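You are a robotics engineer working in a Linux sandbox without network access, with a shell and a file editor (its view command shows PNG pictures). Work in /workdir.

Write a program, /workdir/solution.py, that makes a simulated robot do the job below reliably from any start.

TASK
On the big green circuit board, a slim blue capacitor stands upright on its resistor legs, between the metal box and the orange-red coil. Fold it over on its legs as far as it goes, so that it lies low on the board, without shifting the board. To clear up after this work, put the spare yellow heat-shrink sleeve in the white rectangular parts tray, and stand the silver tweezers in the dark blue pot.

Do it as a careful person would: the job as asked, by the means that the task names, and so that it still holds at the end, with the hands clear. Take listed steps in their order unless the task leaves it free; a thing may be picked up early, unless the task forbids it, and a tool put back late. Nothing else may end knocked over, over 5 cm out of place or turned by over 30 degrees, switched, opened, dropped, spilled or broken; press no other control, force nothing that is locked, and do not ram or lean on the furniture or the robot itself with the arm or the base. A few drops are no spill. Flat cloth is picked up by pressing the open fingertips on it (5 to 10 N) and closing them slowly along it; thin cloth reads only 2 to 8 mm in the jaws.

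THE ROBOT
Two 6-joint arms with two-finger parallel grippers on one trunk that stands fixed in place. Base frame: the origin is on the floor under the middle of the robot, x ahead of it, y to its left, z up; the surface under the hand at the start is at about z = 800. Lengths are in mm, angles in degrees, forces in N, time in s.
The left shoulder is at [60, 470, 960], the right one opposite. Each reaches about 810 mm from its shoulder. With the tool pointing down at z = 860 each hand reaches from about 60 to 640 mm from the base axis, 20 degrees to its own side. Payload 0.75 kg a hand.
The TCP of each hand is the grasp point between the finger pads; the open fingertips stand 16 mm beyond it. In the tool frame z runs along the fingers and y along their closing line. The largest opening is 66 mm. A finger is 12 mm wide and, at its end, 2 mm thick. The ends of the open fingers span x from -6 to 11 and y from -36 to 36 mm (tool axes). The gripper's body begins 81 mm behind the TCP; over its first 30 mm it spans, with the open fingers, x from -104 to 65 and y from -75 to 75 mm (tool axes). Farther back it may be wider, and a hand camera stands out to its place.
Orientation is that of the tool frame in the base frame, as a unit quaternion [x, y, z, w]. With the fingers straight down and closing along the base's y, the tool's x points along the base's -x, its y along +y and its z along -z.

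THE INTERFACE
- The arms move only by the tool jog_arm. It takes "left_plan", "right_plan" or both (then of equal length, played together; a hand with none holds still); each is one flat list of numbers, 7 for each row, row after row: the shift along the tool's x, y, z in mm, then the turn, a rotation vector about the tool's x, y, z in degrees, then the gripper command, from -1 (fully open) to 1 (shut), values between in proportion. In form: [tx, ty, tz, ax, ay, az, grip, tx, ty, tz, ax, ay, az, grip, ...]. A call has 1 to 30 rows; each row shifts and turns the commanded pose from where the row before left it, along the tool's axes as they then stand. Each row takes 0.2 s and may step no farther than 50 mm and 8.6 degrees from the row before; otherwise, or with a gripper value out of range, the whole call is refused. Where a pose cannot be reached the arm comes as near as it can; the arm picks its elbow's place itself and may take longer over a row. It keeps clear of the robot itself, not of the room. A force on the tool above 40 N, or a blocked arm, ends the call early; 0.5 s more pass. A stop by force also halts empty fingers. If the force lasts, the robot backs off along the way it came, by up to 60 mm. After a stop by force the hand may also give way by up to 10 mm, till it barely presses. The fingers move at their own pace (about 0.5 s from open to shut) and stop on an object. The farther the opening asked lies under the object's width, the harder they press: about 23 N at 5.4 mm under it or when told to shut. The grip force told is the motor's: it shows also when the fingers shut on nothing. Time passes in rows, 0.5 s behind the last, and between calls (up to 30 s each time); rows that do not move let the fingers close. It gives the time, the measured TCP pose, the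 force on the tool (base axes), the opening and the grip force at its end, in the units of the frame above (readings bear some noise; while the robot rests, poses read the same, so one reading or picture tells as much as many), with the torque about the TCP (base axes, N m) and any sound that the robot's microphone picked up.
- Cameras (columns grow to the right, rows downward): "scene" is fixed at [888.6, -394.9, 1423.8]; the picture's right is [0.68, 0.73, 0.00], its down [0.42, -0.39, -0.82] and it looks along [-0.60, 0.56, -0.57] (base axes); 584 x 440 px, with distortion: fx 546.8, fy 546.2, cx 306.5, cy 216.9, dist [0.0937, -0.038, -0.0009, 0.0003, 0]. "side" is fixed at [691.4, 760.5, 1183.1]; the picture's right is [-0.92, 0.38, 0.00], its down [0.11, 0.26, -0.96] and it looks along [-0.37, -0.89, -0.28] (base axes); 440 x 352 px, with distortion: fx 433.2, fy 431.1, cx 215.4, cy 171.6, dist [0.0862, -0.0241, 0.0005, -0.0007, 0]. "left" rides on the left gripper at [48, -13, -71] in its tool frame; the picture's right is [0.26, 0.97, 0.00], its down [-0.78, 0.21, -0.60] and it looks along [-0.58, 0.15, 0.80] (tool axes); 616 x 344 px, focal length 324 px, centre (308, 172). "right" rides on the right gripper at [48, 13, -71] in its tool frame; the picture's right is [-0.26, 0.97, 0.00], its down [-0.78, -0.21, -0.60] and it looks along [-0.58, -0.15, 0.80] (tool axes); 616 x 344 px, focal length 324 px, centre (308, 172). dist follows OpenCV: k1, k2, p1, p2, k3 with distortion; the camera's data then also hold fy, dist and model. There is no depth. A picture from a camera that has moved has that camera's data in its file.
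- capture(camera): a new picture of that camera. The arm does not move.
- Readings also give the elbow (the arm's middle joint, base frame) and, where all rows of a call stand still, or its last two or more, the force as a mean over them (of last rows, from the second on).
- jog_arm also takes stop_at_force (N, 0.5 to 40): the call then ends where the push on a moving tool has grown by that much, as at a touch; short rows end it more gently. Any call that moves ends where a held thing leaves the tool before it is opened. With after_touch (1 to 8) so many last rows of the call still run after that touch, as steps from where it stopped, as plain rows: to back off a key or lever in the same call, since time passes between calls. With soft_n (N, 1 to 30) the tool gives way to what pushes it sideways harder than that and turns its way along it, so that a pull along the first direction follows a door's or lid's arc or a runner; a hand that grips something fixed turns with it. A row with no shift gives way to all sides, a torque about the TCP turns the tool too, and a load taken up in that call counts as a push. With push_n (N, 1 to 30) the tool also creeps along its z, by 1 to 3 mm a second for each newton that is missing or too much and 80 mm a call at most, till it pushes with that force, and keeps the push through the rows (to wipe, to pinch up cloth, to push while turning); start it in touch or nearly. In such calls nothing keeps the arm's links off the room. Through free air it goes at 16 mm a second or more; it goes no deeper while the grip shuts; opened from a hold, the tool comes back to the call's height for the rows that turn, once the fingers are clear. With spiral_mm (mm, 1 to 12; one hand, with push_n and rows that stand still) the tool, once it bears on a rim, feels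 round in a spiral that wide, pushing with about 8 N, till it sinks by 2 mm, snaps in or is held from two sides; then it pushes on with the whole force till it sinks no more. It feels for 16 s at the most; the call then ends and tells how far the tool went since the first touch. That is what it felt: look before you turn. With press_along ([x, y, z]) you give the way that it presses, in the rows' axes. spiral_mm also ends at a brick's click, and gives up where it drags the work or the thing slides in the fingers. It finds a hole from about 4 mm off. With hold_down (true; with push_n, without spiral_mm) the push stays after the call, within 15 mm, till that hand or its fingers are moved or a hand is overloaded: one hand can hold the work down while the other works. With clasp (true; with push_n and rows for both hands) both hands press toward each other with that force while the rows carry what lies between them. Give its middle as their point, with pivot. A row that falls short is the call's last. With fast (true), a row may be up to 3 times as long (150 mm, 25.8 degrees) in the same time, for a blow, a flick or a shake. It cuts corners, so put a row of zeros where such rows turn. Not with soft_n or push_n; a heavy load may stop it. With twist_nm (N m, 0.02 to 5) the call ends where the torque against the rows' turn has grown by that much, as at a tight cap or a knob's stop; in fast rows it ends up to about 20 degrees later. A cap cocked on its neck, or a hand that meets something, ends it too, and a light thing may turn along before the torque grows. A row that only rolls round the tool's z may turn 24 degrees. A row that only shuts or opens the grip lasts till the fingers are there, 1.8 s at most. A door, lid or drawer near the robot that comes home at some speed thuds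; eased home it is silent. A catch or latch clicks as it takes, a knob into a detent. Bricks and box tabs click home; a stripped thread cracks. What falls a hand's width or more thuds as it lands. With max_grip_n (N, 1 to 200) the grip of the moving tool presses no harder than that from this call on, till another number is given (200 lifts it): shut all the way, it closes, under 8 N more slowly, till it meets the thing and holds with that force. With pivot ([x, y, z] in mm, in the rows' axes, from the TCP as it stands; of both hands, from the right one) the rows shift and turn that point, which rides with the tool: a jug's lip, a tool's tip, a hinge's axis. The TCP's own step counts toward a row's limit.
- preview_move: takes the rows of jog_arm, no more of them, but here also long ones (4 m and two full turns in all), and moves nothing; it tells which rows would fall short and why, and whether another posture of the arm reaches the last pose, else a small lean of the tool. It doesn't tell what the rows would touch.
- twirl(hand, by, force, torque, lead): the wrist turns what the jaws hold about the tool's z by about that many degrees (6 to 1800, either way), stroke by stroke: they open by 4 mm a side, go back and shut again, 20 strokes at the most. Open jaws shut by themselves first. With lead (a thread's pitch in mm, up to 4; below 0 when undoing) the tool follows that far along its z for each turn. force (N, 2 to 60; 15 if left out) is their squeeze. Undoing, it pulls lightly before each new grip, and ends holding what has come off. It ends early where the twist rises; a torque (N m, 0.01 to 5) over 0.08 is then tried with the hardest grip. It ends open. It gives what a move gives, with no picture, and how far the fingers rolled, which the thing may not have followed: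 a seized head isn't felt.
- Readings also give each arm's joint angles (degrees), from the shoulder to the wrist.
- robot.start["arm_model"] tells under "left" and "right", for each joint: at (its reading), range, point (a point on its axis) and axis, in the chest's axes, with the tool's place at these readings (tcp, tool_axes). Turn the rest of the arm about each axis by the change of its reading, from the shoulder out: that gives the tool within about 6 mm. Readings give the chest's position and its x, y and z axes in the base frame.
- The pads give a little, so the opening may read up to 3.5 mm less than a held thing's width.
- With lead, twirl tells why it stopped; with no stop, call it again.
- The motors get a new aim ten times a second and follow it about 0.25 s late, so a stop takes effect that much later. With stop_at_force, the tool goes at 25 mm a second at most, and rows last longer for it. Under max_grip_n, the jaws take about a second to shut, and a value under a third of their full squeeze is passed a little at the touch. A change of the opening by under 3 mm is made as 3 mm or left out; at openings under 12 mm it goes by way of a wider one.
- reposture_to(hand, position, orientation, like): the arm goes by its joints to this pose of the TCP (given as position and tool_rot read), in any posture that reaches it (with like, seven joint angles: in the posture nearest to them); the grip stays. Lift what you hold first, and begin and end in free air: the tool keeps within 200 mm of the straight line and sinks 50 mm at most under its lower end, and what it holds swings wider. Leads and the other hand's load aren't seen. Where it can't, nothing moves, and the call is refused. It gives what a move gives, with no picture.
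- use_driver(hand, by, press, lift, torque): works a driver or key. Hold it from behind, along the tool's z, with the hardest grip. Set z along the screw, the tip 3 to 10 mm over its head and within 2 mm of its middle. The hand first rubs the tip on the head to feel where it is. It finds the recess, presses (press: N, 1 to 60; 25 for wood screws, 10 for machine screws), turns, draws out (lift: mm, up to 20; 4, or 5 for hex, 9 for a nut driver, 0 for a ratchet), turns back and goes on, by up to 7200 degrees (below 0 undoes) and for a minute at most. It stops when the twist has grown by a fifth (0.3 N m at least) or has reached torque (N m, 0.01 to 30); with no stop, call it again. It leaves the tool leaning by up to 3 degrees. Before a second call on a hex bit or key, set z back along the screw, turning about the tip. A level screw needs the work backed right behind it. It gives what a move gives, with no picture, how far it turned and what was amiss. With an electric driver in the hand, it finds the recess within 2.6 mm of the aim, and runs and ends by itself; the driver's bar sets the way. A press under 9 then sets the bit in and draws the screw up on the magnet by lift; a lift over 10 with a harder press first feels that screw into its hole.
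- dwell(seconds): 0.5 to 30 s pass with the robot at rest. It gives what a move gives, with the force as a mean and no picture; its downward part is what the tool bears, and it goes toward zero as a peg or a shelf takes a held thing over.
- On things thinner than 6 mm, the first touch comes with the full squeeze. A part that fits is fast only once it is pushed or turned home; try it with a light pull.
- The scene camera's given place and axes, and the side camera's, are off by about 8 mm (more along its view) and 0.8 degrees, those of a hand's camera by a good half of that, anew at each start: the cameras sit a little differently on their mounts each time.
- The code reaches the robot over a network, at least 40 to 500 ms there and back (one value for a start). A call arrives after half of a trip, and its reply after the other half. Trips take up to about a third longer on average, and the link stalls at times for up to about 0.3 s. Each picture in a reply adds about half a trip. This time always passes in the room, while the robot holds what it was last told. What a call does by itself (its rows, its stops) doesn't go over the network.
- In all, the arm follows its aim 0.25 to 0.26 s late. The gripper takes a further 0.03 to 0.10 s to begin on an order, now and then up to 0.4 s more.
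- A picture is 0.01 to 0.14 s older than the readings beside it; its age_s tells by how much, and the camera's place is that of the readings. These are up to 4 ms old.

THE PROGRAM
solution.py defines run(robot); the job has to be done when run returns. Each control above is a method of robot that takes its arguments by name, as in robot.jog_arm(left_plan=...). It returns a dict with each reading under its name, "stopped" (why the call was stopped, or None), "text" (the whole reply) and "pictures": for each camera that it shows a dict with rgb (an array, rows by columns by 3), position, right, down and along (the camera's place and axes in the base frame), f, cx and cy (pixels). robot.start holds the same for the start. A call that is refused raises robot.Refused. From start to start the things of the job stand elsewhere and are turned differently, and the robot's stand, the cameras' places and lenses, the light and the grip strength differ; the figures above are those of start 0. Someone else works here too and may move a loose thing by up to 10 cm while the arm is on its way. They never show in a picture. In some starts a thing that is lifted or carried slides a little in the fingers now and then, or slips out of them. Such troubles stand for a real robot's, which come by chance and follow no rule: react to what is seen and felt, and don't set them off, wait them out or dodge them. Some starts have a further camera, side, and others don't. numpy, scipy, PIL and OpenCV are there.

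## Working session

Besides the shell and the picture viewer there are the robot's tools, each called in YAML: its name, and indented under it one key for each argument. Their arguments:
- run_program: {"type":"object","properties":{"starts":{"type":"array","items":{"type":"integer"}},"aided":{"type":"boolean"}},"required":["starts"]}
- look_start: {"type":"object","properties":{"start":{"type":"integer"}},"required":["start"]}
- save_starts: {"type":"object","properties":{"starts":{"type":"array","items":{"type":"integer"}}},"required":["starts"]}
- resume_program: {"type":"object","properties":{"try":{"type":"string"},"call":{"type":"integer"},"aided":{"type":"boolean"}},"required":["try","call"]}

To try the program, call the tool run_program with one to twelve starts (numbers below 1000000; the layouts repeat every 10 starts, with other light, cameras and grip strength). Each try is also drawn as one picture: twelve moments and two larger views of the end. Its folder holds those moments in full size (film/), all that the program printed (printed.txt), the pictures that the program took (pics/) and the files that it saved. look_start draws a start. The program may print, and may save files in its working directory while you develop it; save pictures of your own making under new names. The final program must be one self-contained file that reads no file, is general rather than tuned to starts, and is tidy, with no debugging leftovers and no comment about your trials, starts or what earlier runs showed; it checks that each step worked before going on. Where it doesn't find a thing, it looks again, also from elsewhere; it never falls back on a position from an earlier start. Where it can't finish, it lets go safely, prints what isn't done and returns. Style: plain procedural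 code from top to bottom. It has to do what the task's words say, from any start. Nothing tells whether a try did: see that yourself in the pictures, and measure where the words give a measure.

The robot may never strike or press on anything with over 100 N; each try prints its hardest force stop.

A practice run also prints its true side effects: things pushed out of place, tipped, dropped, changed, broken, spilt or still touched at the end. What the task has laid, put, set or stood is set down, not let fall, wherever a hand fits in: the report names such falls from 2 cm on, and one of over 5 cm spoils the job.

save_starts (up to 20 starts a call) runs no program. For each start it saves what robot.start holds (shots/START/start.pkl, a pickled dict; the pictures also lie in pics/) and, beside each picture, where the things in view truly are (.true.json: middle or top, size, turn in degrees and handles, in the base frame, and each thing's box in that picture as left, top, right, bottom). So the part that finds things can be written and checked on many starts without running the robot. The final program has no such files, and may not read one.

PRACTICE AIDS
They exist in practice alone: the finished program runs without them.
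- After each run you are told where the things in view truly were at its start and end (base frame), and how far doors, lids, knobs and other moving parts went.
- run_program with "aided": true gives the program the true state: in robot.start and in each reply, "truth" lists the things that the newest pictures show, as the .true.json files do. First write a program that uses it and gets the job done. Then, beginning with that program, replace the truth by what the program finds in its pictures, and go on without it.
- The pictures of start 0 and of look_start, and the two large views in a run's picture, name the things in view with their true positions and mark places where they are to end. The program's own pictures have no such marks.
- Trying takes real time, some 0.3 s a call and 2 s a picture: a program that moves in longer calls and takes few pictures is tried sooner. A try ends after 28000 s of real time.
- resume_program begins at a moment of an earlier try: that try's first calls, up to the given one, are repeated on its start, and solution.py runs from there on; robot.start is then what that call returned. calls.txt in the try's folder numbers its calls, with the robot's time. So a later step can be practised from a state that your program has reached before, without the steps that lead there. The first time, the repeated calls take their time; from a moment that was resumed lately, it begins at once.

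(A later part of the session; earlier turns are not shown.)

```bash
cd /workdir && cp final_20of20.py solution.py && wc -l src/*.py && cat build.sh && cat src/a_core.py
```

```text
  468 src/a_core.py
  285 src/b_see.py
  267 src/c_fold.py
  282 src/d_tidy.py
   87 src/dev.py
   40 src/e_main.py
   39 src/exp1.py
   16 src/exp2.py
   16 src/exp3.py
 1500 total
cat src/a_core.py src/b_see.py src/c_fold.py src/d_tidy.py src/e_main.py > solution.py
[ "$1" = final ] || cat src/dev.py >> solution.py
python -m pyflakes solution.py 2>/dev/null; python -c "import solution"
"""Fold the capacitor over, put the sleeve in the tray and stand the tweezers in the pot.

Lengths are in mm and angles in degrees. A pose is a 4 x 4 matrix in the base frame;
the pose of a hand is that of the middle of its fingertips, with the tool's axes.
"""
from functools import partial
from itertools import combinations, product
from types import SimpleNamespace

import cv2
import numpy as np
from scipy import ndimage
from scipy.optimize import least_squares
from scipy.spatial.transform import Rotation

UP = np.array([0.0, 0.0, 1.0])
RING = Rotation.from_rotvec(np.outer(range(0, 360, 6), UP), degrees=True).apply([1.0, 0.0, 0.0])
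BENCH_Z = 800.0
BOARD_HEIGHT = 5.5                      # of its upper face over the bench
JOINTS = [0, 1, 3, 4, 5, 6]             # the readings hold a third joint that never moves
STIFFNESS = np.array([0.75, 4.6, 5.5, 0.18, 0.65, 0.18])        # of the joints, N m a degree
TIP = np.array([2.5, 0.0, 16.5])        # middle of the fingertips, seen from the TCP
TIP_HALF_WIDTH = 5.0
HAND_LENGTH = 216.0                     # from the wrist to the fingertips
FULL_OPENING = 66.0
WELL_BENT = 50.0                        # at a straighter elbow, friction reads as a large force on the tool
EASY_STRETCH = 572.0                    # from the shoulder to the wrist with the elbow just well bent
CLEAR_HEIGHT = 140.0                    # of the fingertips over the bench, to pass over all that stands there


class Unfinished(Exception):
    """A step cannot be completed."""


# ---------------------------------------------------------------- geometry

def unit(vector):
    return vector / np.linalg.norm(vector, axis=-1, keepdims=True)


def level(vector):
    return np.asarray(vector, float) * [1.0, 1.0, 0.0]


def turn(rotation_vector):
    return cv2.Rodrigues(np.radians(np.asarray(rotation_vector, float)))[0]


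def turn_of(matrix):
    return Rotation.from_matrix(matrix).as_rotvec(degrees=True)


def make_pose(place, axes=np.eye(3)):
    pose = np.eye(4)
    pose[:3, :3], pose[:3, 3] = axes, place
    return pose


def shifted(pose, shift):
    return make_pose(pose[:3, 3] + shift, pose[:3, :3])


def hand_axes(ahead, lean_to=UP, lean=0.0):
    """Fingers down and the camera looking `ahead`, then the fingertips swung toward `lean_to`."""
    ahead = unit(level(ahead))
    upright = np.column_stack([-ahead, np.cross(UP, ahead), -UP])
    if lean == 0:
        return upright
    return turn(lean * np.cross(unit(level(lean_to)), UP)) @ upright


# ---------------------------------------------------------------- the arms

def make_arm(robot, side):
    start = robot.start
    model = start["arm_model"][side]
    chest = make_pose(start["chest position"], np.array(start["chest axes"]).T)
    tool = Rotation.from_matrix(np.array(model["tool_axes"]).T).as_matrix()
    arm = SimpleNamespace(
        robot=robot, side=side, chest=chest,
        axes=unit(np.array(model["axis"])[JOINTS]), points=np.array(model["point"])[JOINTS],
        home=np.array(model["at"])[JOINTS], limits=np.array(model["range"])[JOINTS],
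        home_pose=make_pose(model["tcp"], tool) @ make_pose(TIP),
        offsets=np.zeros(6), extra_lag=np.zeros((3, 6)), grip=-1.0, fingers=None, calibrated=False, surveys=0)
    arm.shoulder = (chest @ np.append(arm.points[1], 1.0))[:3]
    take_readings(arm, start, anew=True)
    arm.given_mount = np.linalg.inv(forward(arm, arm.home)[0]) @ given_camera_pose(start["pictures"][side])
    arm.mount = arm.given_mount
    arm.first_view = make_view(start["pictures"][side], arm)
    return arm


def forward(arm, joints):
    """The hand's pose at these joint angles, and its Jacobian (per degree)."""
    pose, axes, points = arm.chest, [], []
    for axis, point, angle in zip(arm.axes, arm.points, joints - arm.home):
        axes.append(pose[:3, :3] @ axis)
        points.append(pose[:3, :3] @ point + pose[:3, 3])
        swing = turn(axis * angle)
        pose = pose @ make_pose(point - swing @ point, swing)
    pose = pose @ arm.home_pose
    speeds = np.radians(np.cross(axes, pose[:3, 3] - np.array(points)))
    return pose, np.hstack([speeds, axes]).T


def inverse(arm, pose, joints, damping=1e-3):
    """The joint angles for a pose, near the given ones, and by how much they miss it."""
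    joints = np.array(joints, float)
    for _ in range(40):
        reached, jacobian = forward(arm, joints)
        miss = np.append(pose[:3, 3] - reached[:3, 3], turn_of(pose[:3, :3] @ reached[:3, :3].T))
        step = np.linalg.solve(jacobian.T @ jacobian + damping * np.eye(6), jacobian.T @ miss)
        joints += step / max(1.0, np.abs(step).max() / 20)
        if np.abs(step).max() < 1e-3:
            break
    return joints, np.linalg.norm(miss)


def joints_for(arm, pose, near=None):
    """Joint readings that truly bring the hand to the pose with room to spare, or None."""
    if near is None:
        out = unit(level(pose[:3, 3] - arm.shoulder))
        over = make_pose(arm.shoulder + 400 * out, hand_axes(out))
        near = inverse(arm, over, arm.home)[0] - arm.offsets
    joints, miss = inverse(arm, pose, near + arm.offsets)
    if np.cos(np.radians(joints[3] - near[3] / 3)) < 0:
        joints, miss = inverse(arm, pose, joints * [1, 1, 1, 1, -1, 1] + [0, 0, 0, 180, 0, 180])
    joints = (joints - arm.offsets + 180) % 360 - 180
    inside = np.all((joints > arm.limits[:, 0] + 4) & (joints < arm.limits[:, 1] - 4))
    return joints if miss < 0.3 and inside and 22 < joints[2] < 156 else None


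def take_readings(arm, reply, anew=False):
    """Note where the arm is. At the start and after a stop, the command also begins `anew` from there."""
    axes = Rotation.from_quat(reply[arm.side + "_tool_rot"]).as_matrix()
    pose = make_pose(reply[arm.side + "_position"], axes) @ make_pose(TIP)
    arm.joints = inverse(arm, pose, np.array(reply[arm.side + "_joint angles"])[JOINTS], damping=0.3)[0]
    arm.opening = reply[arm.side + "_opening"]
    if anew:
        arm.command, arm.way = pose, np.zeros(6, int)
        arm.lag, arm.lead = np.zeros((2, 6))


def hand_pose(arm):
    return forward(arm, arm.joints + arm.offsets)[0]


def play(arm, poses, rests=0, **options):
    """Send the commanded pose through these poses, one a row. False if the arm was stopped."""
    rows = []
    for pose in poses:
        step = make_pose(TIP) @ np.linalg.inv(arm.command) @ pose @ make_pose(-TIP)
        shift, swing = step[:3, 3], turn_of(step[:3, :3])
        count = int(max(np.linalg.norm(shift) / 48, np.linalg.norm(swing) / 8.4)) + 1
        rows += [[*(shift @ turn(swing * done / count) / count), *(swing / count), arm.grip] for done in range(count)]
        arm.command = pose
    rows += [[0.0] * 6 + [arm.grip]] * rests
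    for first in range(0, len(rows), 30):
        plan = [float(number) for row in rows[first:first + 30] for number in row]
        reply = arm.robot.jog_arm(**{arm.side + "_plan": plan}, **options)
        stopped = bool(reply["stopped"]) or "out of reach" in reply["text"]
        for each in (arm, arm.other):
            take_readings(each, reply, anew=stopped)
        if stopped:
            return False
    return True


def usual_lag(arm, joints, way):
    """How far a command has to lead each joint for it to move that way against its friction."""
    reach = np.linalg.norm(level(forward(arm, joints)[0][:3, 3] - arm.shoulder))
    lag = way * [0.15, 0.4, 0.5, 0.2, 0.25, 0.3]
    if way[1] < 0:
        lag[1] = -np.interp(reach, [200, 460, 640], [0.7, 1.5, 2.4])
    return lag + arm.extra_lag[way, range(6)]


def move_joints(arm, waypoints, pace=25.0, rests=1, push=None):
    """Go through joint waypoints at `pace` mm a row, with the command leading by each joint's lag.

    With `push`, a force (N) for all waypoints or one for each, the hand bears down on something and
    the command leads by as much more as gives that force. After a free move the lag is measured anew.
    """
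    poses, joints = [], arm.joints
    for goal, force in zip(waypoints, np.broadcast_to(0.0 if push is None else push, (len(waypoints), 3))):
        lead = np.degrees(force @ forward(arm, goal + arm.offsets)[1][:3]) / 1000 / STIFFNESS
        way = np.where(np.abs(goal - joints) > 0.06, np.sign(goal - joints), arm.way).astype(int)
        if push is not None:
            way[1:3] = 1
        if np.any(way != arm.way):
            arm.lag = np.where(way == arm.way, arm.lag, usual_lag(arm, goal, way))
            arm.way = way
            poses.append(forward(arm, joints + arm.lag + arm.lead)[0])
        first, last = joints + arm.lag + arm.lead, goal + arm.lag + lead
        speeds = np.array([forward(arm, at)[1] @ (last - first) for at in np.linspace(first, last, 3)])
        distance, swing = (np.linalg.norm(part, axis=1).max() for part in (speeds[:, :3], speeds[:, 3:]))
        count = int(max(distance / pace, swing / 7, np.abs(last - first).max() / 9)) + 1
        poses += [forward(arm, at)[0] for at in np.linspace(first, last, count + 1)[1:]]
        joints, arm.lead = goal, lead
    if not play(arm, poses, rests):
        return False
    if push is None:
        usual = usual_lag(arm, joints, arm.way)
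        arm.lag = np.clip(arm.lag + joints - arm.joints, usual - 1.0, usual + 1.0)
        arm.extra_lag[arm.way, range(6)] += 0.3 * (arm.lag - usual)
        arm.extra_lag = arm.extra_lag.clip(-1.0, 1.0)
    return True


def move(arm, poses, push=None, **options):
    """Move the hand through true poses. False if it was stopped on the way.

    In free air a nearly straight arm lifts both its links and then lowers both, as that reads the least force.
    """
    waypoints = [arm.joints]
    for pose in poses:
        last = waypoints[-1]
        goal = joints_for(arm, pose, last)
        if goal is None:
            goal = joints_for(arm, pose)
        if goal is None:
            raise Unfinished("the %s hand cannot reach %s" % (arm.side, np.round(pose[:3, 3])))
        heights = [forward(arm, joints)[0][2, 3] for joints in np.linspace(last, goal, 7)]
        if min(heights) < min(heights[0], heights[-1]) - 45:
            raise Unfinished("the %s hand would swing too low on its way" % arm.side)
        shoulder, elbow = (goal - last)[1:3]
        if push is None and shoulder * elbow < -2.0 and min(last[2], goal[2]) < WELL_BENT - 5:
            bent = last + (goal - last) * np.clip((WELL_BENT - last[2]) / elbow, 0.0, 1.0)
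            first, second = (last, bent) if elbow > 0 else (bent, goal)
            lifted = (first + second) / 2
            lifted[1:3] = np.minimum(first, second)[1:3] - 0.5
            waypoints += [lifted, bent] if elbow > 0 else [bent, lifted]
        waypoints.append(goal)
    return move_joints(arm, waypoints[1:], push=push, **options)


def press(arm, force, rests=2):
    """Push with this force (N) on what the hand touches."""
    return move_joints(arm, [arm.joints], pace=8, rests=rests, push=force)


def distance_to(arm, pose):
    return np.linalg.norm(hand_pose(arm)[:3, 3] - pose[:3, 3])


def settle(arm, pose, tolerance):
    """Correct the hand's place in free air, if it is farther than this from the pose."""
    for _ in range(3):
        if distance_to(arm, pose) > tolerance:
            move(arm, [pose], pace=8, rests=3)


def stretch(arm, pose):
    """How far the wrist is from the shoulder."""
    return np.linalg.norm(pose[:3, 3] - HAND_LENGTH * pose[:3, 2] - arm.shoulder)


def raised(arm, pose, height):
    """The pose at no less than this height over the bench, drawn in so that the elbow stays bent."""
    pose = shifted(pose, max(0.0, BENCH_Z + height - pose[2, 3]) * UP)
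    return shifted(pose, max(0.0, stretch(arm, pose) - EASY_STRETCH) * unit(level(arm.shoulder - pose[:3, 3])))


def travel(arm, pose, height=CLEAR_HEIGHT, rests=3):
    """Go up to a height, across, and down to the pose. Friction can stop the arm: go on while it gets anywhere."""
    for attempt in range(6):
        begin = hand_pose(arm)
        if move(arm, [raised(arm, begin, height), raised(arm, pose, height), pose], pace=30, rests=rests):
            return True
        if attempt > 0 and distance_to(arm, begin) < 12:
            break
    return False


def clearance(pose, opening, points):
    """How far the nearest of the points is from the fingers, rail, camera and motor of a hand."""
    x, y, z = ((points - pose[:3, 3]) @ pose[:3, :3]).T
    taper = 0.36 * np.clip(-z, 0.0, 60.0)
    parts = [(np.abs(x) - TIP_HALF_WIDTH - taper, np.abs(y) - opening / 2 - 2 - taper, z),
             (np.abs(x) - 35, np.abs(y) - 75, z + 97),
             (np.abs(x - 48) - 14, np.abs(y) - 27, z + 78),
             (np.abs(x + 68) - 39, np.abs(y) - 27, z + 100)]
    return np.max(parts, axis=1).min()


def set_opening(arm, opening, rests=3, **options):
    arm.grip = 1.0 - 2.0 * min(opening / FULL_OPENING, 1.0)
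    return play(arm, [], rests, **options)


def park(arm):
    """Take the hand up and to its own side, out of the other arm's way."""
    ahead = np.array([1.0, 0.0, 0.0])
    pose = make_pose(arm.shoulder + 260 * ahead + 80 * UP, hand_axes(ahead))
    if distance_to(arm, pose) > 40 and not travel(arm, pose, 170, rests=0):
        raise Unfinished("the %s arm is blocked" % arm.side)


# ---------------------------------------------------------------- pictures

def given_camera_pose(picture):
    axes = np.column_stack([picture["right"], picture["down"], picture["along"]])
    return make_pose(picture["position"], Rotation.from_matrix(axes).as_matrix())


def make_view(picture, arm=None):
    """A picture with its lens and pose; that of a hand's camera also holds the arm's joints."""
    lens = np.array([[picture["f"], 0, picture["cx"] - 0.5],
                     [0, picture.get("fy", picture["f"]), picture["cy"] - 0.5], [0, 0, 1]])
    rgb = np.ascontiguousarray(picture["rgb"], np.uint8)
    if "dist" in picture:
        rgb = cv2.undistort(rgb, lens, np.array(picture["dist"], float))
    view = SimpleNamespace(rgb=rgb, lens=lens, pose=given_camera_pose(picture), arm=arm, hidden=~rgb.any(axis=2))
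    if arm:
        view.joints = inverse(arm, view.pose @ np.linalg.inv(arm.given_mount), arm.joints)[0]
        view.pose = forward(arm, view.joints + arm.offsets)[0] @ arm.mount
        view.hidden = np.zeros(rgb.shape[:2], bool) if arm.fingers is None else arm.fingers
    return view


def look(arm):
    return make_view(arm.robot.capture(camera=arm.side)["pictures"][arm.side], arm)


def fixed_view(robot, name):
    return make_view(robot.capture(camera=name)["pictures"][name])


def fixed_views(robot):
    return [fixed_view(robot, name) for name in ("scene", "side") if name in robot.start["pictures"]]


def project(view, points):
    seen = (np.asarray(points) - view.pose[:3, 3]) @ view.pose[:3, :3] @ view.lens.T
    return seen[..., :2] / np.maximum(seen[..., 2:], 1e-6)


def camera_rays(view, pixels):
    pixels = np.asarray(pixels, float)
    return unit(np.concatenate([pixels, np.ones_like(pixels[..., :1])], -1) @ np.linalg.inv(view.lens).T)


def on_plane(view, pixels, z):
    rays = camera_rays(view, pixels) @ view.pose[:3, :3].T
    return view.pose[:3, 3] + rays * (z - view.pose[2, 3]) / np.minimum(rays[..., 2:], -1e-3)


def viewpoint(arm, target, distance, bearing, height):
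    """The most upright hand pose from which the camera looks at the target, not much under this height."""
    out = level(target - arm.shoulder)
    for farther, lean in product((1.0, 1.15, 1.3), range(0, 40, 5)):
        axes = hand_axes(turn(bearing * UP) @ out, out, lean)
        pose = make_pose(target - axes @ (arm.mount[:3, 3] + farther * distance * arm.mount[:3, 2]), axes)
        joints = joints_for(arm, pose) if pose[2, 3] > BENCH_Z + height - 15 else None
        if joints is not None and joints[2] > WELL_BENT:
            return pose
    return None


def look_around(arm, target, stations, height=CLEAR_HEIGHT):
    """Views of the target from those of the (distance, bearing) stations that can be reached."""
    views = []
    for distance, bearing in stations:
        pose = viewpoint(arm, target, distance, bearing, height)
        if pose is not None and travel(arm, pose, height, rests=4):
            views.append(look(arm))
    return views


# ---------------------------------------------------------------- calibration

def find_fingers(views):
    """Masks of the two open fingers: what stays dark while the hand moves."""
    brightest = np.max([view.rgb.max(axis=2) for view in views], axis=0)
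    dark = ndimage.binary_opening(brightest < 0.55 * np.percentile(brightest, 75), iterations=1)
    labels, count = ndimage.label(dark)
    largest = 1 + np.argsort(np.bincount(labels.ravel())[1:])[-2:]
    if count < 2:
        raise Unfinished("the fingers do not show in the hand's pictures")
    return sorted((labels == label for label in largest), key=lambda mask: np.nonzero(mask)[1].mean())


def fingertip_misses(view, mount, outlines):
    """How far each finger's outline reaches past its projected tip, in a fan of directions (px)."""
    camera = SimpleNamespace(pose=mount, lens=view.lens)
    misses = []
    for y, outline in zip((-FULL_OPENING / 2, FULL_OPENING / 2), outlines):
        corners = project(camera, [[TIP_HALF_WIDTH, y, 0], [-TIP_HALF_WIDTH, y, 0]])
        pointing = corners.mean(axis=0) - project(camera, [0, 1.2 * y, -30])
        angles = np.arctan2(pointing[1], pointing[0]) + np.radians(np.linspace(-45, 45, 7))
        fan = np.array([np.cos(angles), np.sin(angles)])
        misses.append((outline @ fan).max(axis=0) + 0.5 - (corners @ fan).max(axis=0))
    return np.concatenate(misses)


def match_features(views, hidden):
    """For each pair of views, the camera rays to the details that both show."""
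    sift = cv2.SIFT_create(1500, contrastThreshold=0.02)
    mask = cv2.resize(np.uint8(~hidden), None, fx=2, fy=2, interpolation=cv2.INTER_NEAREST)
    for view in views:
        if not hasattr(view, "details"):
            grey = cv2.cvtColor(view.rgb, cv2.COLOR_RGB2GRAY)
            keys, looks = sift.detectAndCompute(cv2.resize(grey, None, fx=2, fy=2, interpolation=cv2.INTER_CUBIC), mask)
            pixels = np.array([key.pt for key in keys]).reshape(-1, 2) / 2 - 0.375
            view.details = camera_rays(view, pixels), looks
    pairs = []
    for (i, a), (j, b) in combinations(enumerate(views), 2):
        if min(len(a.details[0]), len(b.details[0])) < 20:
            continue
        found = cv2.BFMatcher().knnMatch(a.details[1], b.details[1], k=2)
        found = [best for best, second in found if best.distance < 0.78 * second.distance]
        found = list({match.trainIdx: match for match in sorted(found, key=lambda match: -match.distance)}.values())
        if len(found) < 20:
            continue
        rays_a = a.details[0][[match.queryIdx for match in found]]
        rays_b = b.details[0][[match.trainIdx for match in found]]
        agree = cv2.findEssentialMat(rays_a[:, :2] / rays_a[:, 2:], rays_b[:, :2] / rays_b[:, 2:], np.eye(3),
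                                     cv2.RANSAC, 0.999, 1.0 / a.lens[0, 0])[1]
        if agree is not None and np.count_nonzero(agree) >= 15:
            pairs.append((i, j, rays_a[agree.ravel() > 0], rays_b[agree.ravel() > 0]))
    return pairs


def calibrate(arm, views):
    """Fit the joints' offsets and the camera's mount to views of the board.

    Rays to the same detail have to meet, near the bench, and the fingertips have to show where they are.
    """
    fingers = find_fingers(views)
    arm.fingers = ndimage.binary_dilation(ndimage.binary_fill_holes(fingers[0] | fingers[1]), iterations=4)
    for view in views:
        view.hidden = arm.fingers
    outlines = [np.argwhere(mask & ~ndimage.binary_erosion(mask))[:, ::-1] for mask in fingers]
    pairs = match_features(views, arm.fingers)
    if len(pairs) < 4:
        raise Unfinished("too few details to calibrate the %s arm on" % arm.side)
    spread = np.array([1, 1, 1.5, 3, 3, 3, 5, 5, 5, 0.5, 0.5, 0.5])

    def meet(values):
        """By how many pixels each pair's rays miss each other, and the height of the low details."""
        arm.offsets = values[:6]
        arm.mount = make_pose(arm.given_mount[:3, 3] + values[6:9], turn(values[9:]) @ arm.given_mount[:3, :3])
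        for view in views:
            view.pose = forward(arm, view.joints + arm.offsets)[0] @ arm.mount
        gaps, heights = [], []
        for i, j, rays_a, rays_b in pairs:
            a, b = rays_a @ views[i].pose[:3, :3].T, rays_b @ views[j].pose[:3, :3].T
            base, normal = views[j].pose[:3, 3] - views[i].pose[:3, 3], np.cross(a, b)
            off_a, off_b = np.cross(base, a), np.cross(base, b)
            gaps.append(views[0].lens[0, 0] * (normal @ base) / np.sqrt(np.sum(off_a ** 2 + off_b ** 2, axis=1)))
            depth = np.sum(off_b * normal, axis=1) / np.sum(normal ** 2, axis=1)
            heights.append(views[i].pose[2, 3] + depth * a[:, 2])
        heights = np.sort(np.concatenate(heights))
        return gaps, heights[len(heights) // 10:len(heights) // 3].mean()

    def misses(values, blur):
        gaps, height = meet(values)
        gaps = [np.tanh(gap / blur) * blur * 10 / np.sqrt(len(gap) + 30) for gap in gaps]
        return np.concatenate(gaps + [values / spread, [(height - BENCH_Z - BOARD_HEIGHT) / 1.5],
                                      fingertip_misses(views[0], arm.mount, outlines)])

    values = np.zeros(12)
    for blur in (15, 4, 1):
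        values = least_squares(misses, values, args=(blur,), x_scale=spread, max_nfev=20).x
    arm.calibrated = np.median(np.abs(np.concatenate(meet(values)[0]))) < 0.6 and np.all(np.abs(values) < 5 * spread)
    if not arm.calibrated:
        arm.offsets, arm.mount = np.zeros(6), arm.given_mount
        raise Unfinished("the %s arm's pictures do not agree with each other" % arm.side)
```

```bash
cd /workdir && cat src/c_fold.py
```

```text
# ---------------------------------------------------------------- looking for things

# Each kind of thing has its finder and the least score of a true match. One that is picked up also has: where
# the hand stands for a last look, the opening asked to hold it, and the opening under which it is not held.
SLEEVE = SimpleNamespace(name="sleeve", find=find_sleeve, find_under_hand=find_sleeve,
                         least=0.55, look_from=20.0, closed=3.5, thinnest=4.8)
TWEEZERS = SimpleNamespace(name="tweezers", find=find_tweezers, find_under_hand=partial(find_tweezers, shaded=True),
                           least=0.6, look_from=46.0, closed=0.0, thinnest=0.7)
TRAY = SimpleNamespace(name="tray", find=find_tray, least=0.45)
POT = SimpleNamespace(name="pot", find=find_pot, least=0.75)
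CLOSE_STATIONS = [(175, -20), (170, 30), (180, 70)]


def nearer_arm(arm, place):
    return min((arm, arm.other), key=lambda each: np.linalg.norm(each.shoulder - place))


def locate_board(arm):
    """The board as the fixed cameras show it, or else as the hand's camera does from here and there."""
    views = fixed_views(arm.robot)
    for y in (0, 200, -200, 400, -400):
        board = find_board(views)
        if board is not None:
            return board
        park(arm.other)
        views = look_around(arm, np.array([560, y, BENCH_Z]), [(380, 0)]) or views
    raise Unfinished("the board cannot be found")


def survey(arm, board):
    """Views of the board from several sides, other ones each time, on which the arm is then calibrated."""
    park(arm.other)
    distance, aside = np.linalg.norm(level(board.place - arm.shoulder)) / 2, (0, 12, -12)[arm.surveys % 3]
    arm.surveys += 1
    stations = [(share * distance, bearing + aside) for share, bearing in ((1.2, 0), (1, -33), (0.88, 0), (1, 35))]
    views = [arm.first_view] + look_around(arm, board.place, stations)
    calibrate(arm, views)
    return views


def study_capacitor(arm, board):
    """Find the upright capacitor from afar and then from close by; it folds across the board's length."""
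    views = survey(arm, board)
    board = find_board(views) or board
    rough = find_capacitor(views, board)
    close = [] if rough is None else look_around(arm, rough, CLOSE_STATIONS, 70)
    if len(close) > 1:
        calibrate(arm, views + close)
        body, board = centre_capacitor(close, rough), find_board(views + close) or board
        foot, ahead = body - BODY_HEIGHT * UP, np.cross(board.along, UP) * np.sign(board.along @ (body - board.place))
        angle = fold_angle(close, foot, ahead)
        if angle is not None and abs(angle) < 8:
            return SimpleNamespace(foot=foot, ahead=ahead, aim=rough, views=close)
    raise Unfinished("the upright capacitor cannot be found")


def places_to_look(arm, kind):
    """Where a thing was seen last, where the fixed cameras suggest it, and then the bench piece by piece."""
    if kind.name in arm.seen:
        yield arm.seen[kind.name]
    park(arm)
    for match in sorted(map(kind.find, fixed_views(arm.robot)), key=lambda match: -match.score):
        yield match.place
    for x, y in product((370, 520), (0, 150, 300, -150, 450)):
        yield np.array([x, y * np.sign(arm.shoulder[1]), BENCH_Z])


def search(arm, kind):
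    """Find a thing in the middle of a close view of this hand's camera."""
    for guess in places_to_look(arm, kind):
        place = guess
        for bearing in (0, 10, 50, -50):
            for view in look_around(arm, place, [(290, bearing)]):
                match = kind.find(view, place)
                match.view = view
                if match.score > kind.least and np.linalg.norm(level(match.place - place)) < 35:
                    arm.seen[kind.name] = match.place
                    return match
                place = match.place if match.score > 0.7 * kind.least else None
            if place is None or np.linalg.norm(level(place - guess)) > 180:
                break
    raise Unfinished("the %s cannot be found" % kind.name)


def watch(arm, kind):
    """Find a thing from close by, and note where the scene camera shows it."""
    thing = search(arm, kind)
    thing.kind, thing.from_afar = kind, kind.find(fixed_view(arm.robot, "scene"), thing.place)
    return thing


def follow(arm, *things):
    """True if the scene camera shows that a watched thing has been moved; its place is then moved by as much."""
    view = fixed_view(arm.robot, "scene")
    for thing in things:
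        before, now = thing.from_afar, thing.kind.find(view, thing.place)
        if min(before.score, now.score) > thing.kind.least and np.linalg.norm(now.place - before.place) > 8:
            thing.place, thing.from_afar = thing.place + now.place - before.place, now
            arm.seen[thing.kind.name] = thing.place
            return True
    return False


def pot_points(pot):
    """Points on the pot's wall, for the hand to keep clear of."""
    return np.vstack([pot.place + POT_RADIUS * RING - depth * UP for depth in range(0, 80, 10)])


def pot_and_tray_points(pot, tray):
    """The same, with points on the tray's rim."""
    half_sides = np.array([tray.along / (TRAY_LENGTH / 2), np.cross(UP, tray.along) / (TRAY_WIDTH / 2)])
    return np.vstack([pot_points(pot), tray.place + RING / np.abs(RING @ half_sides.T).max(axis=1, keepdims=True)])


def best_pose(arm, poses, opening, obstacles):
    """Of poses listed with their costs, the one that the hand reaches best and with room round it, or None."""
    rated = []
    for cost, pose in poses:
        room = clearance(pose, opening, obstacles)
        joints = joints_for(arm, pose) if room > 1 else None
        if joints is not None:
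            strain = (max(0, WELL_BENT - joints[2], joints[2] - 135) + max(0, 20 - abs(joints[4]))
                      + abs(joints[3]) / 8 + abs(joints[5]) / 40)
            rated.append((cost + strain + 3 * max(0, 10 - room), pose))
    return min(rated, key=lambda pair: pair[0], default=(np.inf, None))


# ---------------------------------------------------------------- folding the capacitor

HOLDING_FORCE, FOLDING_FORCE = 16.0, 13.0


def leaning_pose(place, toward, lean, drift=0.0, roll=0.0):
    """The fingertips at the place, swung by `lean` toward a direction and drifting to its left."""
    side = np.cross(UP, toward)
    along = unit(np.sin(np.radians(lean)) * toward + drift * side - np.cos(np.radians(lean)) * UP)
    across = unit(side - along * (side @ along))
    return make_pose(place, np.column_stack([np.cross(across, along), across, along]) @ turn(roll * UP))


def holding_pose(arm):
    """The pose of shut fingers on a bare patch of the board, as near the capacitor as the other hand lets them."""
    park(arm.other)
    views = survey(arm, locate_board(arm))
    board, obstacles = find_board(views), pot_points(search(arm, POT))
    if board is None:
        raise Unfinished("the %s hand does not see the board" % arm.side)
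    points = grid(board.place, [160, 160], 1.5)
    room = 1.5 * ndimage.distance_transform_edt(vote(views, "green", points) > 0.4)
    off_middle = (points - board.place) @ board.along * np.sign(board.along @ (arm.shoulder - board.place))
    costs = np.abs(off_middle - 75) / 3 + 5 * (12 - room).clip(0)
    chosen = (costs == ndimage.minimum_filter(costs, 9)) & (room > 7) & (off_middle > 68)
    poses = []
    for cost, spot in zip(costs[chosen], points[chosen]):
        for lean, swing, roll in product(range(14, 47, 2), range(-40, 41, 10), (-30, 0, 30)):
            pose = leaning_pose(spot, turn(swing * UP) @ unit(level(spot - arm.shoulder)), lean, roll=roll)
            if EASY_STRETCH - 8 < stretch(arm, pose) < EASY_STRETCH + 16:
                poses.append((cost + abs(swing) / 4 + abs(roll) / 15, pose))
    pose = best_pose(arm, poses, 0.0, obstacles)[1]
    if pose is None:
        raise Unfinished("the %s hand has no room to hold the board" % arm.side)
    return pose


def rest_on_board(arm, pose):
    """Set the shut fingers down lightly, by lowering upper arm and forearm together. True if they are there."""
    joints, lowering = joints_for(arm, pose), np.array([0, 1.0, 0.6, 0, 0, 0])
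    if not travel(arm, forward(arm, joints + arm.offsets - 3.5 * lowering)[0]):
        return False
    set_opening(arm, 0.0)
    move_joints(arm, [joints - 1.8 * lowering], pace=8, rests=3)
    view = look(arm)
    green, shown = sample(view, colour_map(view, "green"), grid(pose[:3, 3], [25, 25], 1.0))
    if np.sum(green * shown) < 0.2 * shown.sum():
        raise Unfinished("the board is no longer where it was")
    move_joints(arm, [joints - 0.7 * lowering], pace=8, rests=2)
    move_joints(arm, [joints], pace=4, push=-1.0 * UP)
    return distance_to(arm, pose) < 14


def on_lead(arm, capacitor, angle, radius):
    """The pose of the shut hand on the capacitor's free lead, when that is folded by this angle.

    The fingers' flat faces the arm at first. The hand leans away from the metal box, and leans ahead
    more as the fold goes on, so that shoulder and elbow each keep moving one way.
    """
    foot, ahead, side = capacitor.foot, capacitor.ahead, np.cross(UP, capacitor.ahead)
    bearing = unit(level(foot - arm.shoulder)) @ side
    drift = np.sign(bearing) * np.interp(abs(bearing), [0.45, 0.51], [0.14, 0.2])
    last = leaning_pose(on_arc(foot, ahead, FULL_FOLD, 36), ahead, 38, drift)
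    wanted_stretch = np.clip(stretch(arm, last), 576, 591) + 3.0 * (1 - angle / FULL_FOLD)
    place = on_arc(foot, ahead, angle, radius) + on_arc(LEAD_ASIDE * side, ahead, angle - 90, 2.0)
    roll = 90 - np.interp(angle, [0, 55], [35 * bearing, 0])
    leans = np.arange(50.0, 9.0, -2.0)
    stretches = [stretch(arm, leaning_pose(place, ahead, lean, drift, roll)) for lean in leans]
    return leaning_pose(place, ahead, np.interp(wanted_stretch, stretches, leans), drift, roll)


def look_at_capacitor(arm, capacitor, stations):
    """New close views of the capacitor, lined up with the first ones, and how far the board seems shifted."""
    views = look_around(arm, capacitor.aim, stations, 70)
    shifts = [line_up(view, capacitor.views, capacitor.foot + 3 * UP - 12 * capacitor.ahead) for view in views]
    views = [view for view, shift in zip(views, shifts) if shift is not None]
    if not views:
        raise Unfinished("the board is no longer where it was")
    return views, np.mean([shift for shift in shifts if shift is not None], axis=0)


def reach_behind(arm, capacitor):
    """Bring the shut fingers behind the lead. True if they are there."""
    poses = [on_lead(arm, capacitor, capacitor.angle - back, radius)
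             for back, radius in ((24, 76), (20, 59), (16, 50), (10, 45))]
    if not travel(arm, raised(arm, poses[0], 100), 100, rests=0):
        return False
    set_opening(arm, 0.0)
    if not (move(arm, poses[:2], pace=12, rests=2) and move(arm, poses[2:3], pace=5, rests=2)
            and move(arm, poses[3:], pace=4, rests=3)):
        return False
    settle(arm, poses[3], 7.0)
    return distance_to(arm, poses[3]) < 11


def fold_over(arm, capacitor):
    """Follow the lead through the rest of its fold in one go, and press it down at the end."""
    out = unit(level(capacitor.foot - arm.shoulder))
    angles = np.arange(FULL_FOLD, capacitor.angle - 6, -6.0)[::-1]
    poses = [on_lead(arm, capacitor, angle, np.interp(angle, [0, FULL_FOLD], [44, 42])) for angle in angles]
    pushes = [on_arc(0.0, out, angle + 105, np.interp(angle - capacitor.angle, [0, 15], [0, 3.5])) for angle in angles]
    move(arm, poses + poses[-1:], pace=11, rests=2, push=pushes + [on_arc(0.0, out, 175, FOLDING_FORCE)])


def lift_off(arm):
    """Take any push off the fingers, lift them, and open them."""
    if hand_pose(arm)[2, 3] < BENCH_Z + 70:
        move(arm, [hand_pose(arm), raised(arm, hand_pose(arm), 75)], pace=12, rests=0)
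    if arm.grip > -1.0:
        set_opening(arm, FULL_OPENING)


def fold_capacitor(arm):
    """Fold the capacitor with one hand while the other holds the board down, till it is seen to lie low."""
    board = locate_board(arm)
    pusher = nearer_arm(arm, board.place)
    holder = pusher.other
    first = study_capacitor(pusher, board)
    hold = holding_pose(holder)
    angle = 0.0
    for _ in range(4):
        park(pusher)
        pushed = False
        if rest_on_board(holder, hold):
            shift = look_at_capacitor(pusher, first, CLOSE_STATIONS[:1])[1]
            now = SimpleNamespace(foot=first.foot + shift, ahead=first.ahead, angle=angle)
            pushed = any(reach_behind(pusher, now) and press(holder, -HOLDING_FORCE * UP) for _ in range(3))
            if pushed:
                fold_over(pusher, now)
        lift_off(pusher)
        lift_off(holder)
        park(holder)
        before, angle = angle, fold_angle(look_at_capacitor(pusher, first, CLOSE_STATIONS)[0], first.foot, first.ahead)
        if angle is None:
            raise Unfinished("the capacitor no longer shows in the pictures")
        if angle > FULL_FOLD - 2.6 or (pushed and min(before, angle) > FULL_FOLD - 7 and angle < before + 1):
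            return True
    raise Unfinished("the capacitor is folded by only %.0f degrees" % angle)
```

```bash
cd /workdir && ls runs/055_start3052 && cat runs/055_start3052/printed.txt | cut -c1-220 | head -150
```

```text
calls.txt
end1.png
film
film.png
log.pkl
pics
printed.txt
seen.pkl
solution.py
49 behind True [ 0.  -0.9  0.3] foot [662.5 106.  805.5] (0.0, [664.0, 107.0])
50 STOP right stopped in row 7 (right hand): the force on the tool passed its limit 
58 behind True [-1.3 -3.2  2. ] foot [662.5 106.  805.5] (0.0, [664.0, 107.0])
60 end [-1.1  1.3  6.9]
73 angle 23.0 (21.5, [679.0, 102.0])
88 behind True [-0.3  0.9 -2.3] foot [677.8 101.5 805.5] (21.5, [679.0, 102.0])
89 unfinished the left hand cannot reach [716. 104. 823.]
111 angle 12.5 (21.5, [679.0, 102.0])
111 unfinished the upright capacitor cannot be found
128 angle 12.5 (21.5, [679.0, 102.0])
128 unfinished the upright capacitor cannot be found
145 angle 12.5 (21.5, [679.0, 102.0])
145 unfinished the upright capacitor cannot be found
162 angle 12.5 (21.5, [679.0, 102.0])
162 unfinished the upright capacitor cannot be found
Not done: fold the capacitor over (the upright capacitor cannot be found)
163 []
```

```bash
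cd /workdir && cat src/dev.py src/exp3.py src/e_main.py && sed -n 44,75p runs/055_start3052/calls.txt | cut -c1-200
```

```text
# ---- development helpers
import pickle, time
np.set_printoptions(precision=1,suppress=True,linewidth=200)
LOG=[];NOTES=[]
def say(*a):
    NOTES.append((len(LOG),)+a); print(len(LOG),*a)
def newest(name):
    for n,kw,r in LOG[::-1]:
        if n!='jog_arm':
            t=[t for t in r.get('truth',[]) if name in t['name'] and 'centre' in t]
            if t: return t[0]
def spy(name,after):
    f=globals()[name]
    def g(*a,**k):
        r=f(*a,**k)
        try: after(r,*a,**k)
        except Exception as e: print('spy',name,repr(e))
        return r
    globals()[name]=g
def err(arm,pose): return hand_pose(arm)[:3,3]-pose[:3,3]
def cap():
    c=newest('upright blue'); return c and (c['now'],c['pivot'][:2])
spy('rest_on_board',lambda r,a,p:r or say('rest',r,err(a,p)))
spy('reach_behind',lambda r,a,c:r or say('behind',r,err(a,on_lead(a,c,c.angle-10,45))))
(lambda *a:0)('fold_over',lambda r,a,c:say('end',err(a,on_lead(a,c,68,42))))
spy('fold_angle',lambda r,*a:len(LOG)>30 and say('angle',r,cap()))
spy('search',lambda r,a,k:NOTES.append((len(LOG),a.side[0],k.name,r.place[:2],r.score)))
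def tilt():
    t=newest('curved'); return t and t['centre']
spy('shows_tweezers_in',lambda r,*a:say('in pot',r,tilt()))
SEEN=[]
def record(kind,attr='find'):
    f=getattr(kind,attr)
    def g(view,near=None):
        m=f(view,near)
        if view.arm is not None: SEEN.append((kind.name,len(LOG)-1,view.arm.side,view.pose.copy(),near,m.place.copy(),m.along.copy(),m.score))
        return m
    setattr(kind,attr,g)
for kind in (SLEEVE,TWEEZERS): record(kind,'find_under_hand')
spy('last_look',lambda r,a,k,t:say('last',k.name,r and round(r.score,2)))
for kind in (SLEEVE,TWEEZERS,TRAY,POT): record(kind)
spy('pick_up',lambda r,a,k,t,p,*o:say('picked',r is not None,a.opening,None if r is None else ('z %.1f'%r[2,3],(r[:3,3]-t.place)[:2],round(np.degrees(np.arccos(-r[2,2]))))))
spy('follow',lambda r,a,*p:r and say('moved',[x.place for x in p]))
(lambda *a:0)('watch',lambda r,a,k:r.from_afar.score<k.least and say('hidden',k.name,round(r.from_afar.score,2)))
(lambda *a:0)('touch_down',lambda r,a,p:say('down',round(err(a,p)[2],1),np.array(LOG[-1][2][a.side+'_contact_force'])))
spy('handier_place',lambda r,*a:say('handier',r))
_init=Unfinished.__init__
def _say_init(self,*a): say('unfinished',*a); _init(self,*a)
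Unfinished.__init__=_say_init
_mj=move_joints
def move_joints(arm,waypoints,*a,**k):
    pts=[arm.joints]+list(waypoints)
    for p,q in zip(pts,pts[1:]):
        z=[forward(arm,j+arm.offsets)[0][2,3] for j in np.linspace(p,q,9)]
        if min(z)<min(z[0],z[-1])-28: say('sink',arm.side,round(z[0]),round(min(z)),round(z[-1]))
    return _mj(arm,waypoints,*a,**k)
spy('play',lambda r,a,*x,**k:r or say('STOP',a.side,(LOG[-1][2]['stopped'] or '')[:70] or [l[:110] for l in LOG[-1][2]['text'].split('\n') if 'reach' in l]))
_sip=stand_in_pot
def stand_in_pot(arm,grasp,tweezers,pot):
    keep=lambda o:{k:v for k,v in vars(o).items() if k not in ('robot','other','view','kind','first_view')}
    pickle.dump((len(LOG)-1,keep(arm),keep(arm.other),grasp,keep(tweezers),keep(pot)),open('state.pkl','wb'))
    return _sip(arm,grasp,tweezers,pot)
def show(arm,tag):
    T=arm.robot.capture(camera='scene')['truth']+arm.robot.capture(camera=arm.side)['truth']
    t=[t for t in T if 'curved' in t['name']];p=[t for t in T if 'tool pot' in t['name']];ahead=unit(level(hand_pose(arm)[:3,2]))
    if t and p:
        d=np.array(t[0]['centre'])-p[0]['centre']
        say(tag,'radial %.0f lateral %.0f'%(d@ahead,d@np.cross(UP,ahead)),'z',t[0]['centre'][2],'tilt',t[0]['tilt'],t[0]['foot_top_z'],'hand',round(np.degrees(np.arccos(-hand_pose(arm)[2,2]))),arm.joints[2:].round())
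_so=set_opening
def set_opening(arm,opening,*a,**k):
    inpot=hand_pose(arm)[2,3]>850 and 5<opening<40 and arm.grip>0.9 and 'truth' in arm.robot.start
    if inpot: show(arm,'before')
    r=_so(arm,opening,*a,**k)
    if inpot: show(arm,'opened')
    return r
job=run
def run(robot):
    for name in ('jog_arm','capture'):
        def mk(name,f):
            def g(**kw):
                r=f(**kw); LOG.append((name,kw,r)); return r
            return g
        setattr(robot,name,mk(name,getattr(robot,name)))
    LOG.append(('start',{},robot.start))
    try: job(robot)
    finally: pickle.dump((LOG,NOTES),open('log.pkl','wb'));pickle.dump(SEEN,open('seen.pkl','wb'))
def local(c,v): return np.array([v@c.ahead,v@np.cross(UP,c.ahead),v[2]])
NP=[0]
def shot(a,c):
    v=look(a);im=cv2.resize(v.rgb,None,fx=4,fy=4,interpolation=cv2.INTER_CUBIC);h=hand_pose(a)
    for x in (-5,0,5):
        p=project(v,h[:3,3]+x*h[:3,0]);cv2.circle(im,tuple(((p+0.5)*4).round().astype(int)),3,(255,255*(x==0),0),-1)
    p=((project(v,h[:3,3])+0.5)*4).round().astype(int)
    NP[0]+=1;cv2.imwrite('end%d.png'%NP[0],im[p[1]-160:p[1]+90,p[0]-330:p[0]+290,::-1])
spy('reach_behind',lambda r,a,c:say('behind',r,local(c,err(a,on_lead(a,c,c.angle-10,45))),'foot',c.foot,cap()))
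spy('fold_over',lambda r,a,c:(say('end',local(c,err(a,on_lead(a,c,68,42)))),shot(a,c)))
def job(robot):
    left, right = make_arm(robot, "left"), make_arm(robot, "right")
    left.other, right.other = right, left
    left.seen = right.seen = {}
    keep_trying("fold the capacitor over", fold_capacitor, left, 5)
    say([(t['centre'],t['yaw']) for k in (len(LOG)-1,) for t in LOG[k][2]['truth'] if 'console circuit' in t['name']])


# ---------------------------------------------------------------- the job

def clear_away(arm):
    """Lift and open both hands and park them, as far as that can be done."""
    for each, action in product((arm, arm.other), (lift_off, park)):
        try:
            action(each)
        except (Unfinished, arm.robot.Refused) as error:
            print("The %s arm could not be cleared away: %s" % (each.side, error))


def keep_trying(job, step, arm, tries):
    """Repeat a step till it sees its work done, changing hands where one cannot go on."""
    for _ in range(tries):
        reason = "it was not seen to be done"
        try:
            if step is not fold_capacitor:
                park(arm.other)
                if not arm.calibrated:
                    survey(arm, locate_board(arm))
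            if step(arm):
                print("Done:", job)
                return
            lift_off(arm)
        except (Unfinished, arm.robot.Refused) as error:
            reason, arm = error, arm.other
            clear_away(arm)
    print("Not done: %s (%s)" % (job, reason))


def run(robot):
    left, right = make_arm(robot, "left"), make_arm(robot, "right")
    left.other, right.other = right, left
    left.seen = right.seen = {}
    keep_trying("fold the capacitor over", fold_capacitor, left, 5)
    keep_trying("put the sleeve in the tray", put_sleeve_in_tray, left, 9)
    keep_trying("stand the tweezers in the pot", stand_tweezers_in_pot, left, 12)
    clear_away(left)
44 109.7 s jog_arm
45 116.5 s jog_arm
46 117.9 s jog_arm
47 119.7 s jog_arm
48 121.6 s jog_arm
49 124.0 s jog_arm
50 128.6 s jog_arm
51 129.9 s jog_arm
52 136.7 s jog_arm
53 138.2 s jog_arm
54 140.6 s jog_arm
55 142.6 s jog_arm
56 144.3 s jog_arm
57 146.3 s jog_arm
58 148.9 s jog_arm
59 153.5 s jog_arm
60 153.8 s capture
61 160.8 s jog_arm
62 161.8 s jog_arm
63 163.9 s jog_arm
64 166.9 s jog_arm
65 168.7 s jog_arm
66 174.2 s jog_arm
67 178.3 s jog_arm
68 178.7 s capture
69 182.8 s jog_arm
70 183.1 s capture
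71 187.1 s jog_arm
72 187.3 s capture
73 194.0 s jog_arm
74 200.8 s jog_arm
75 202.6 s jog_arm
```

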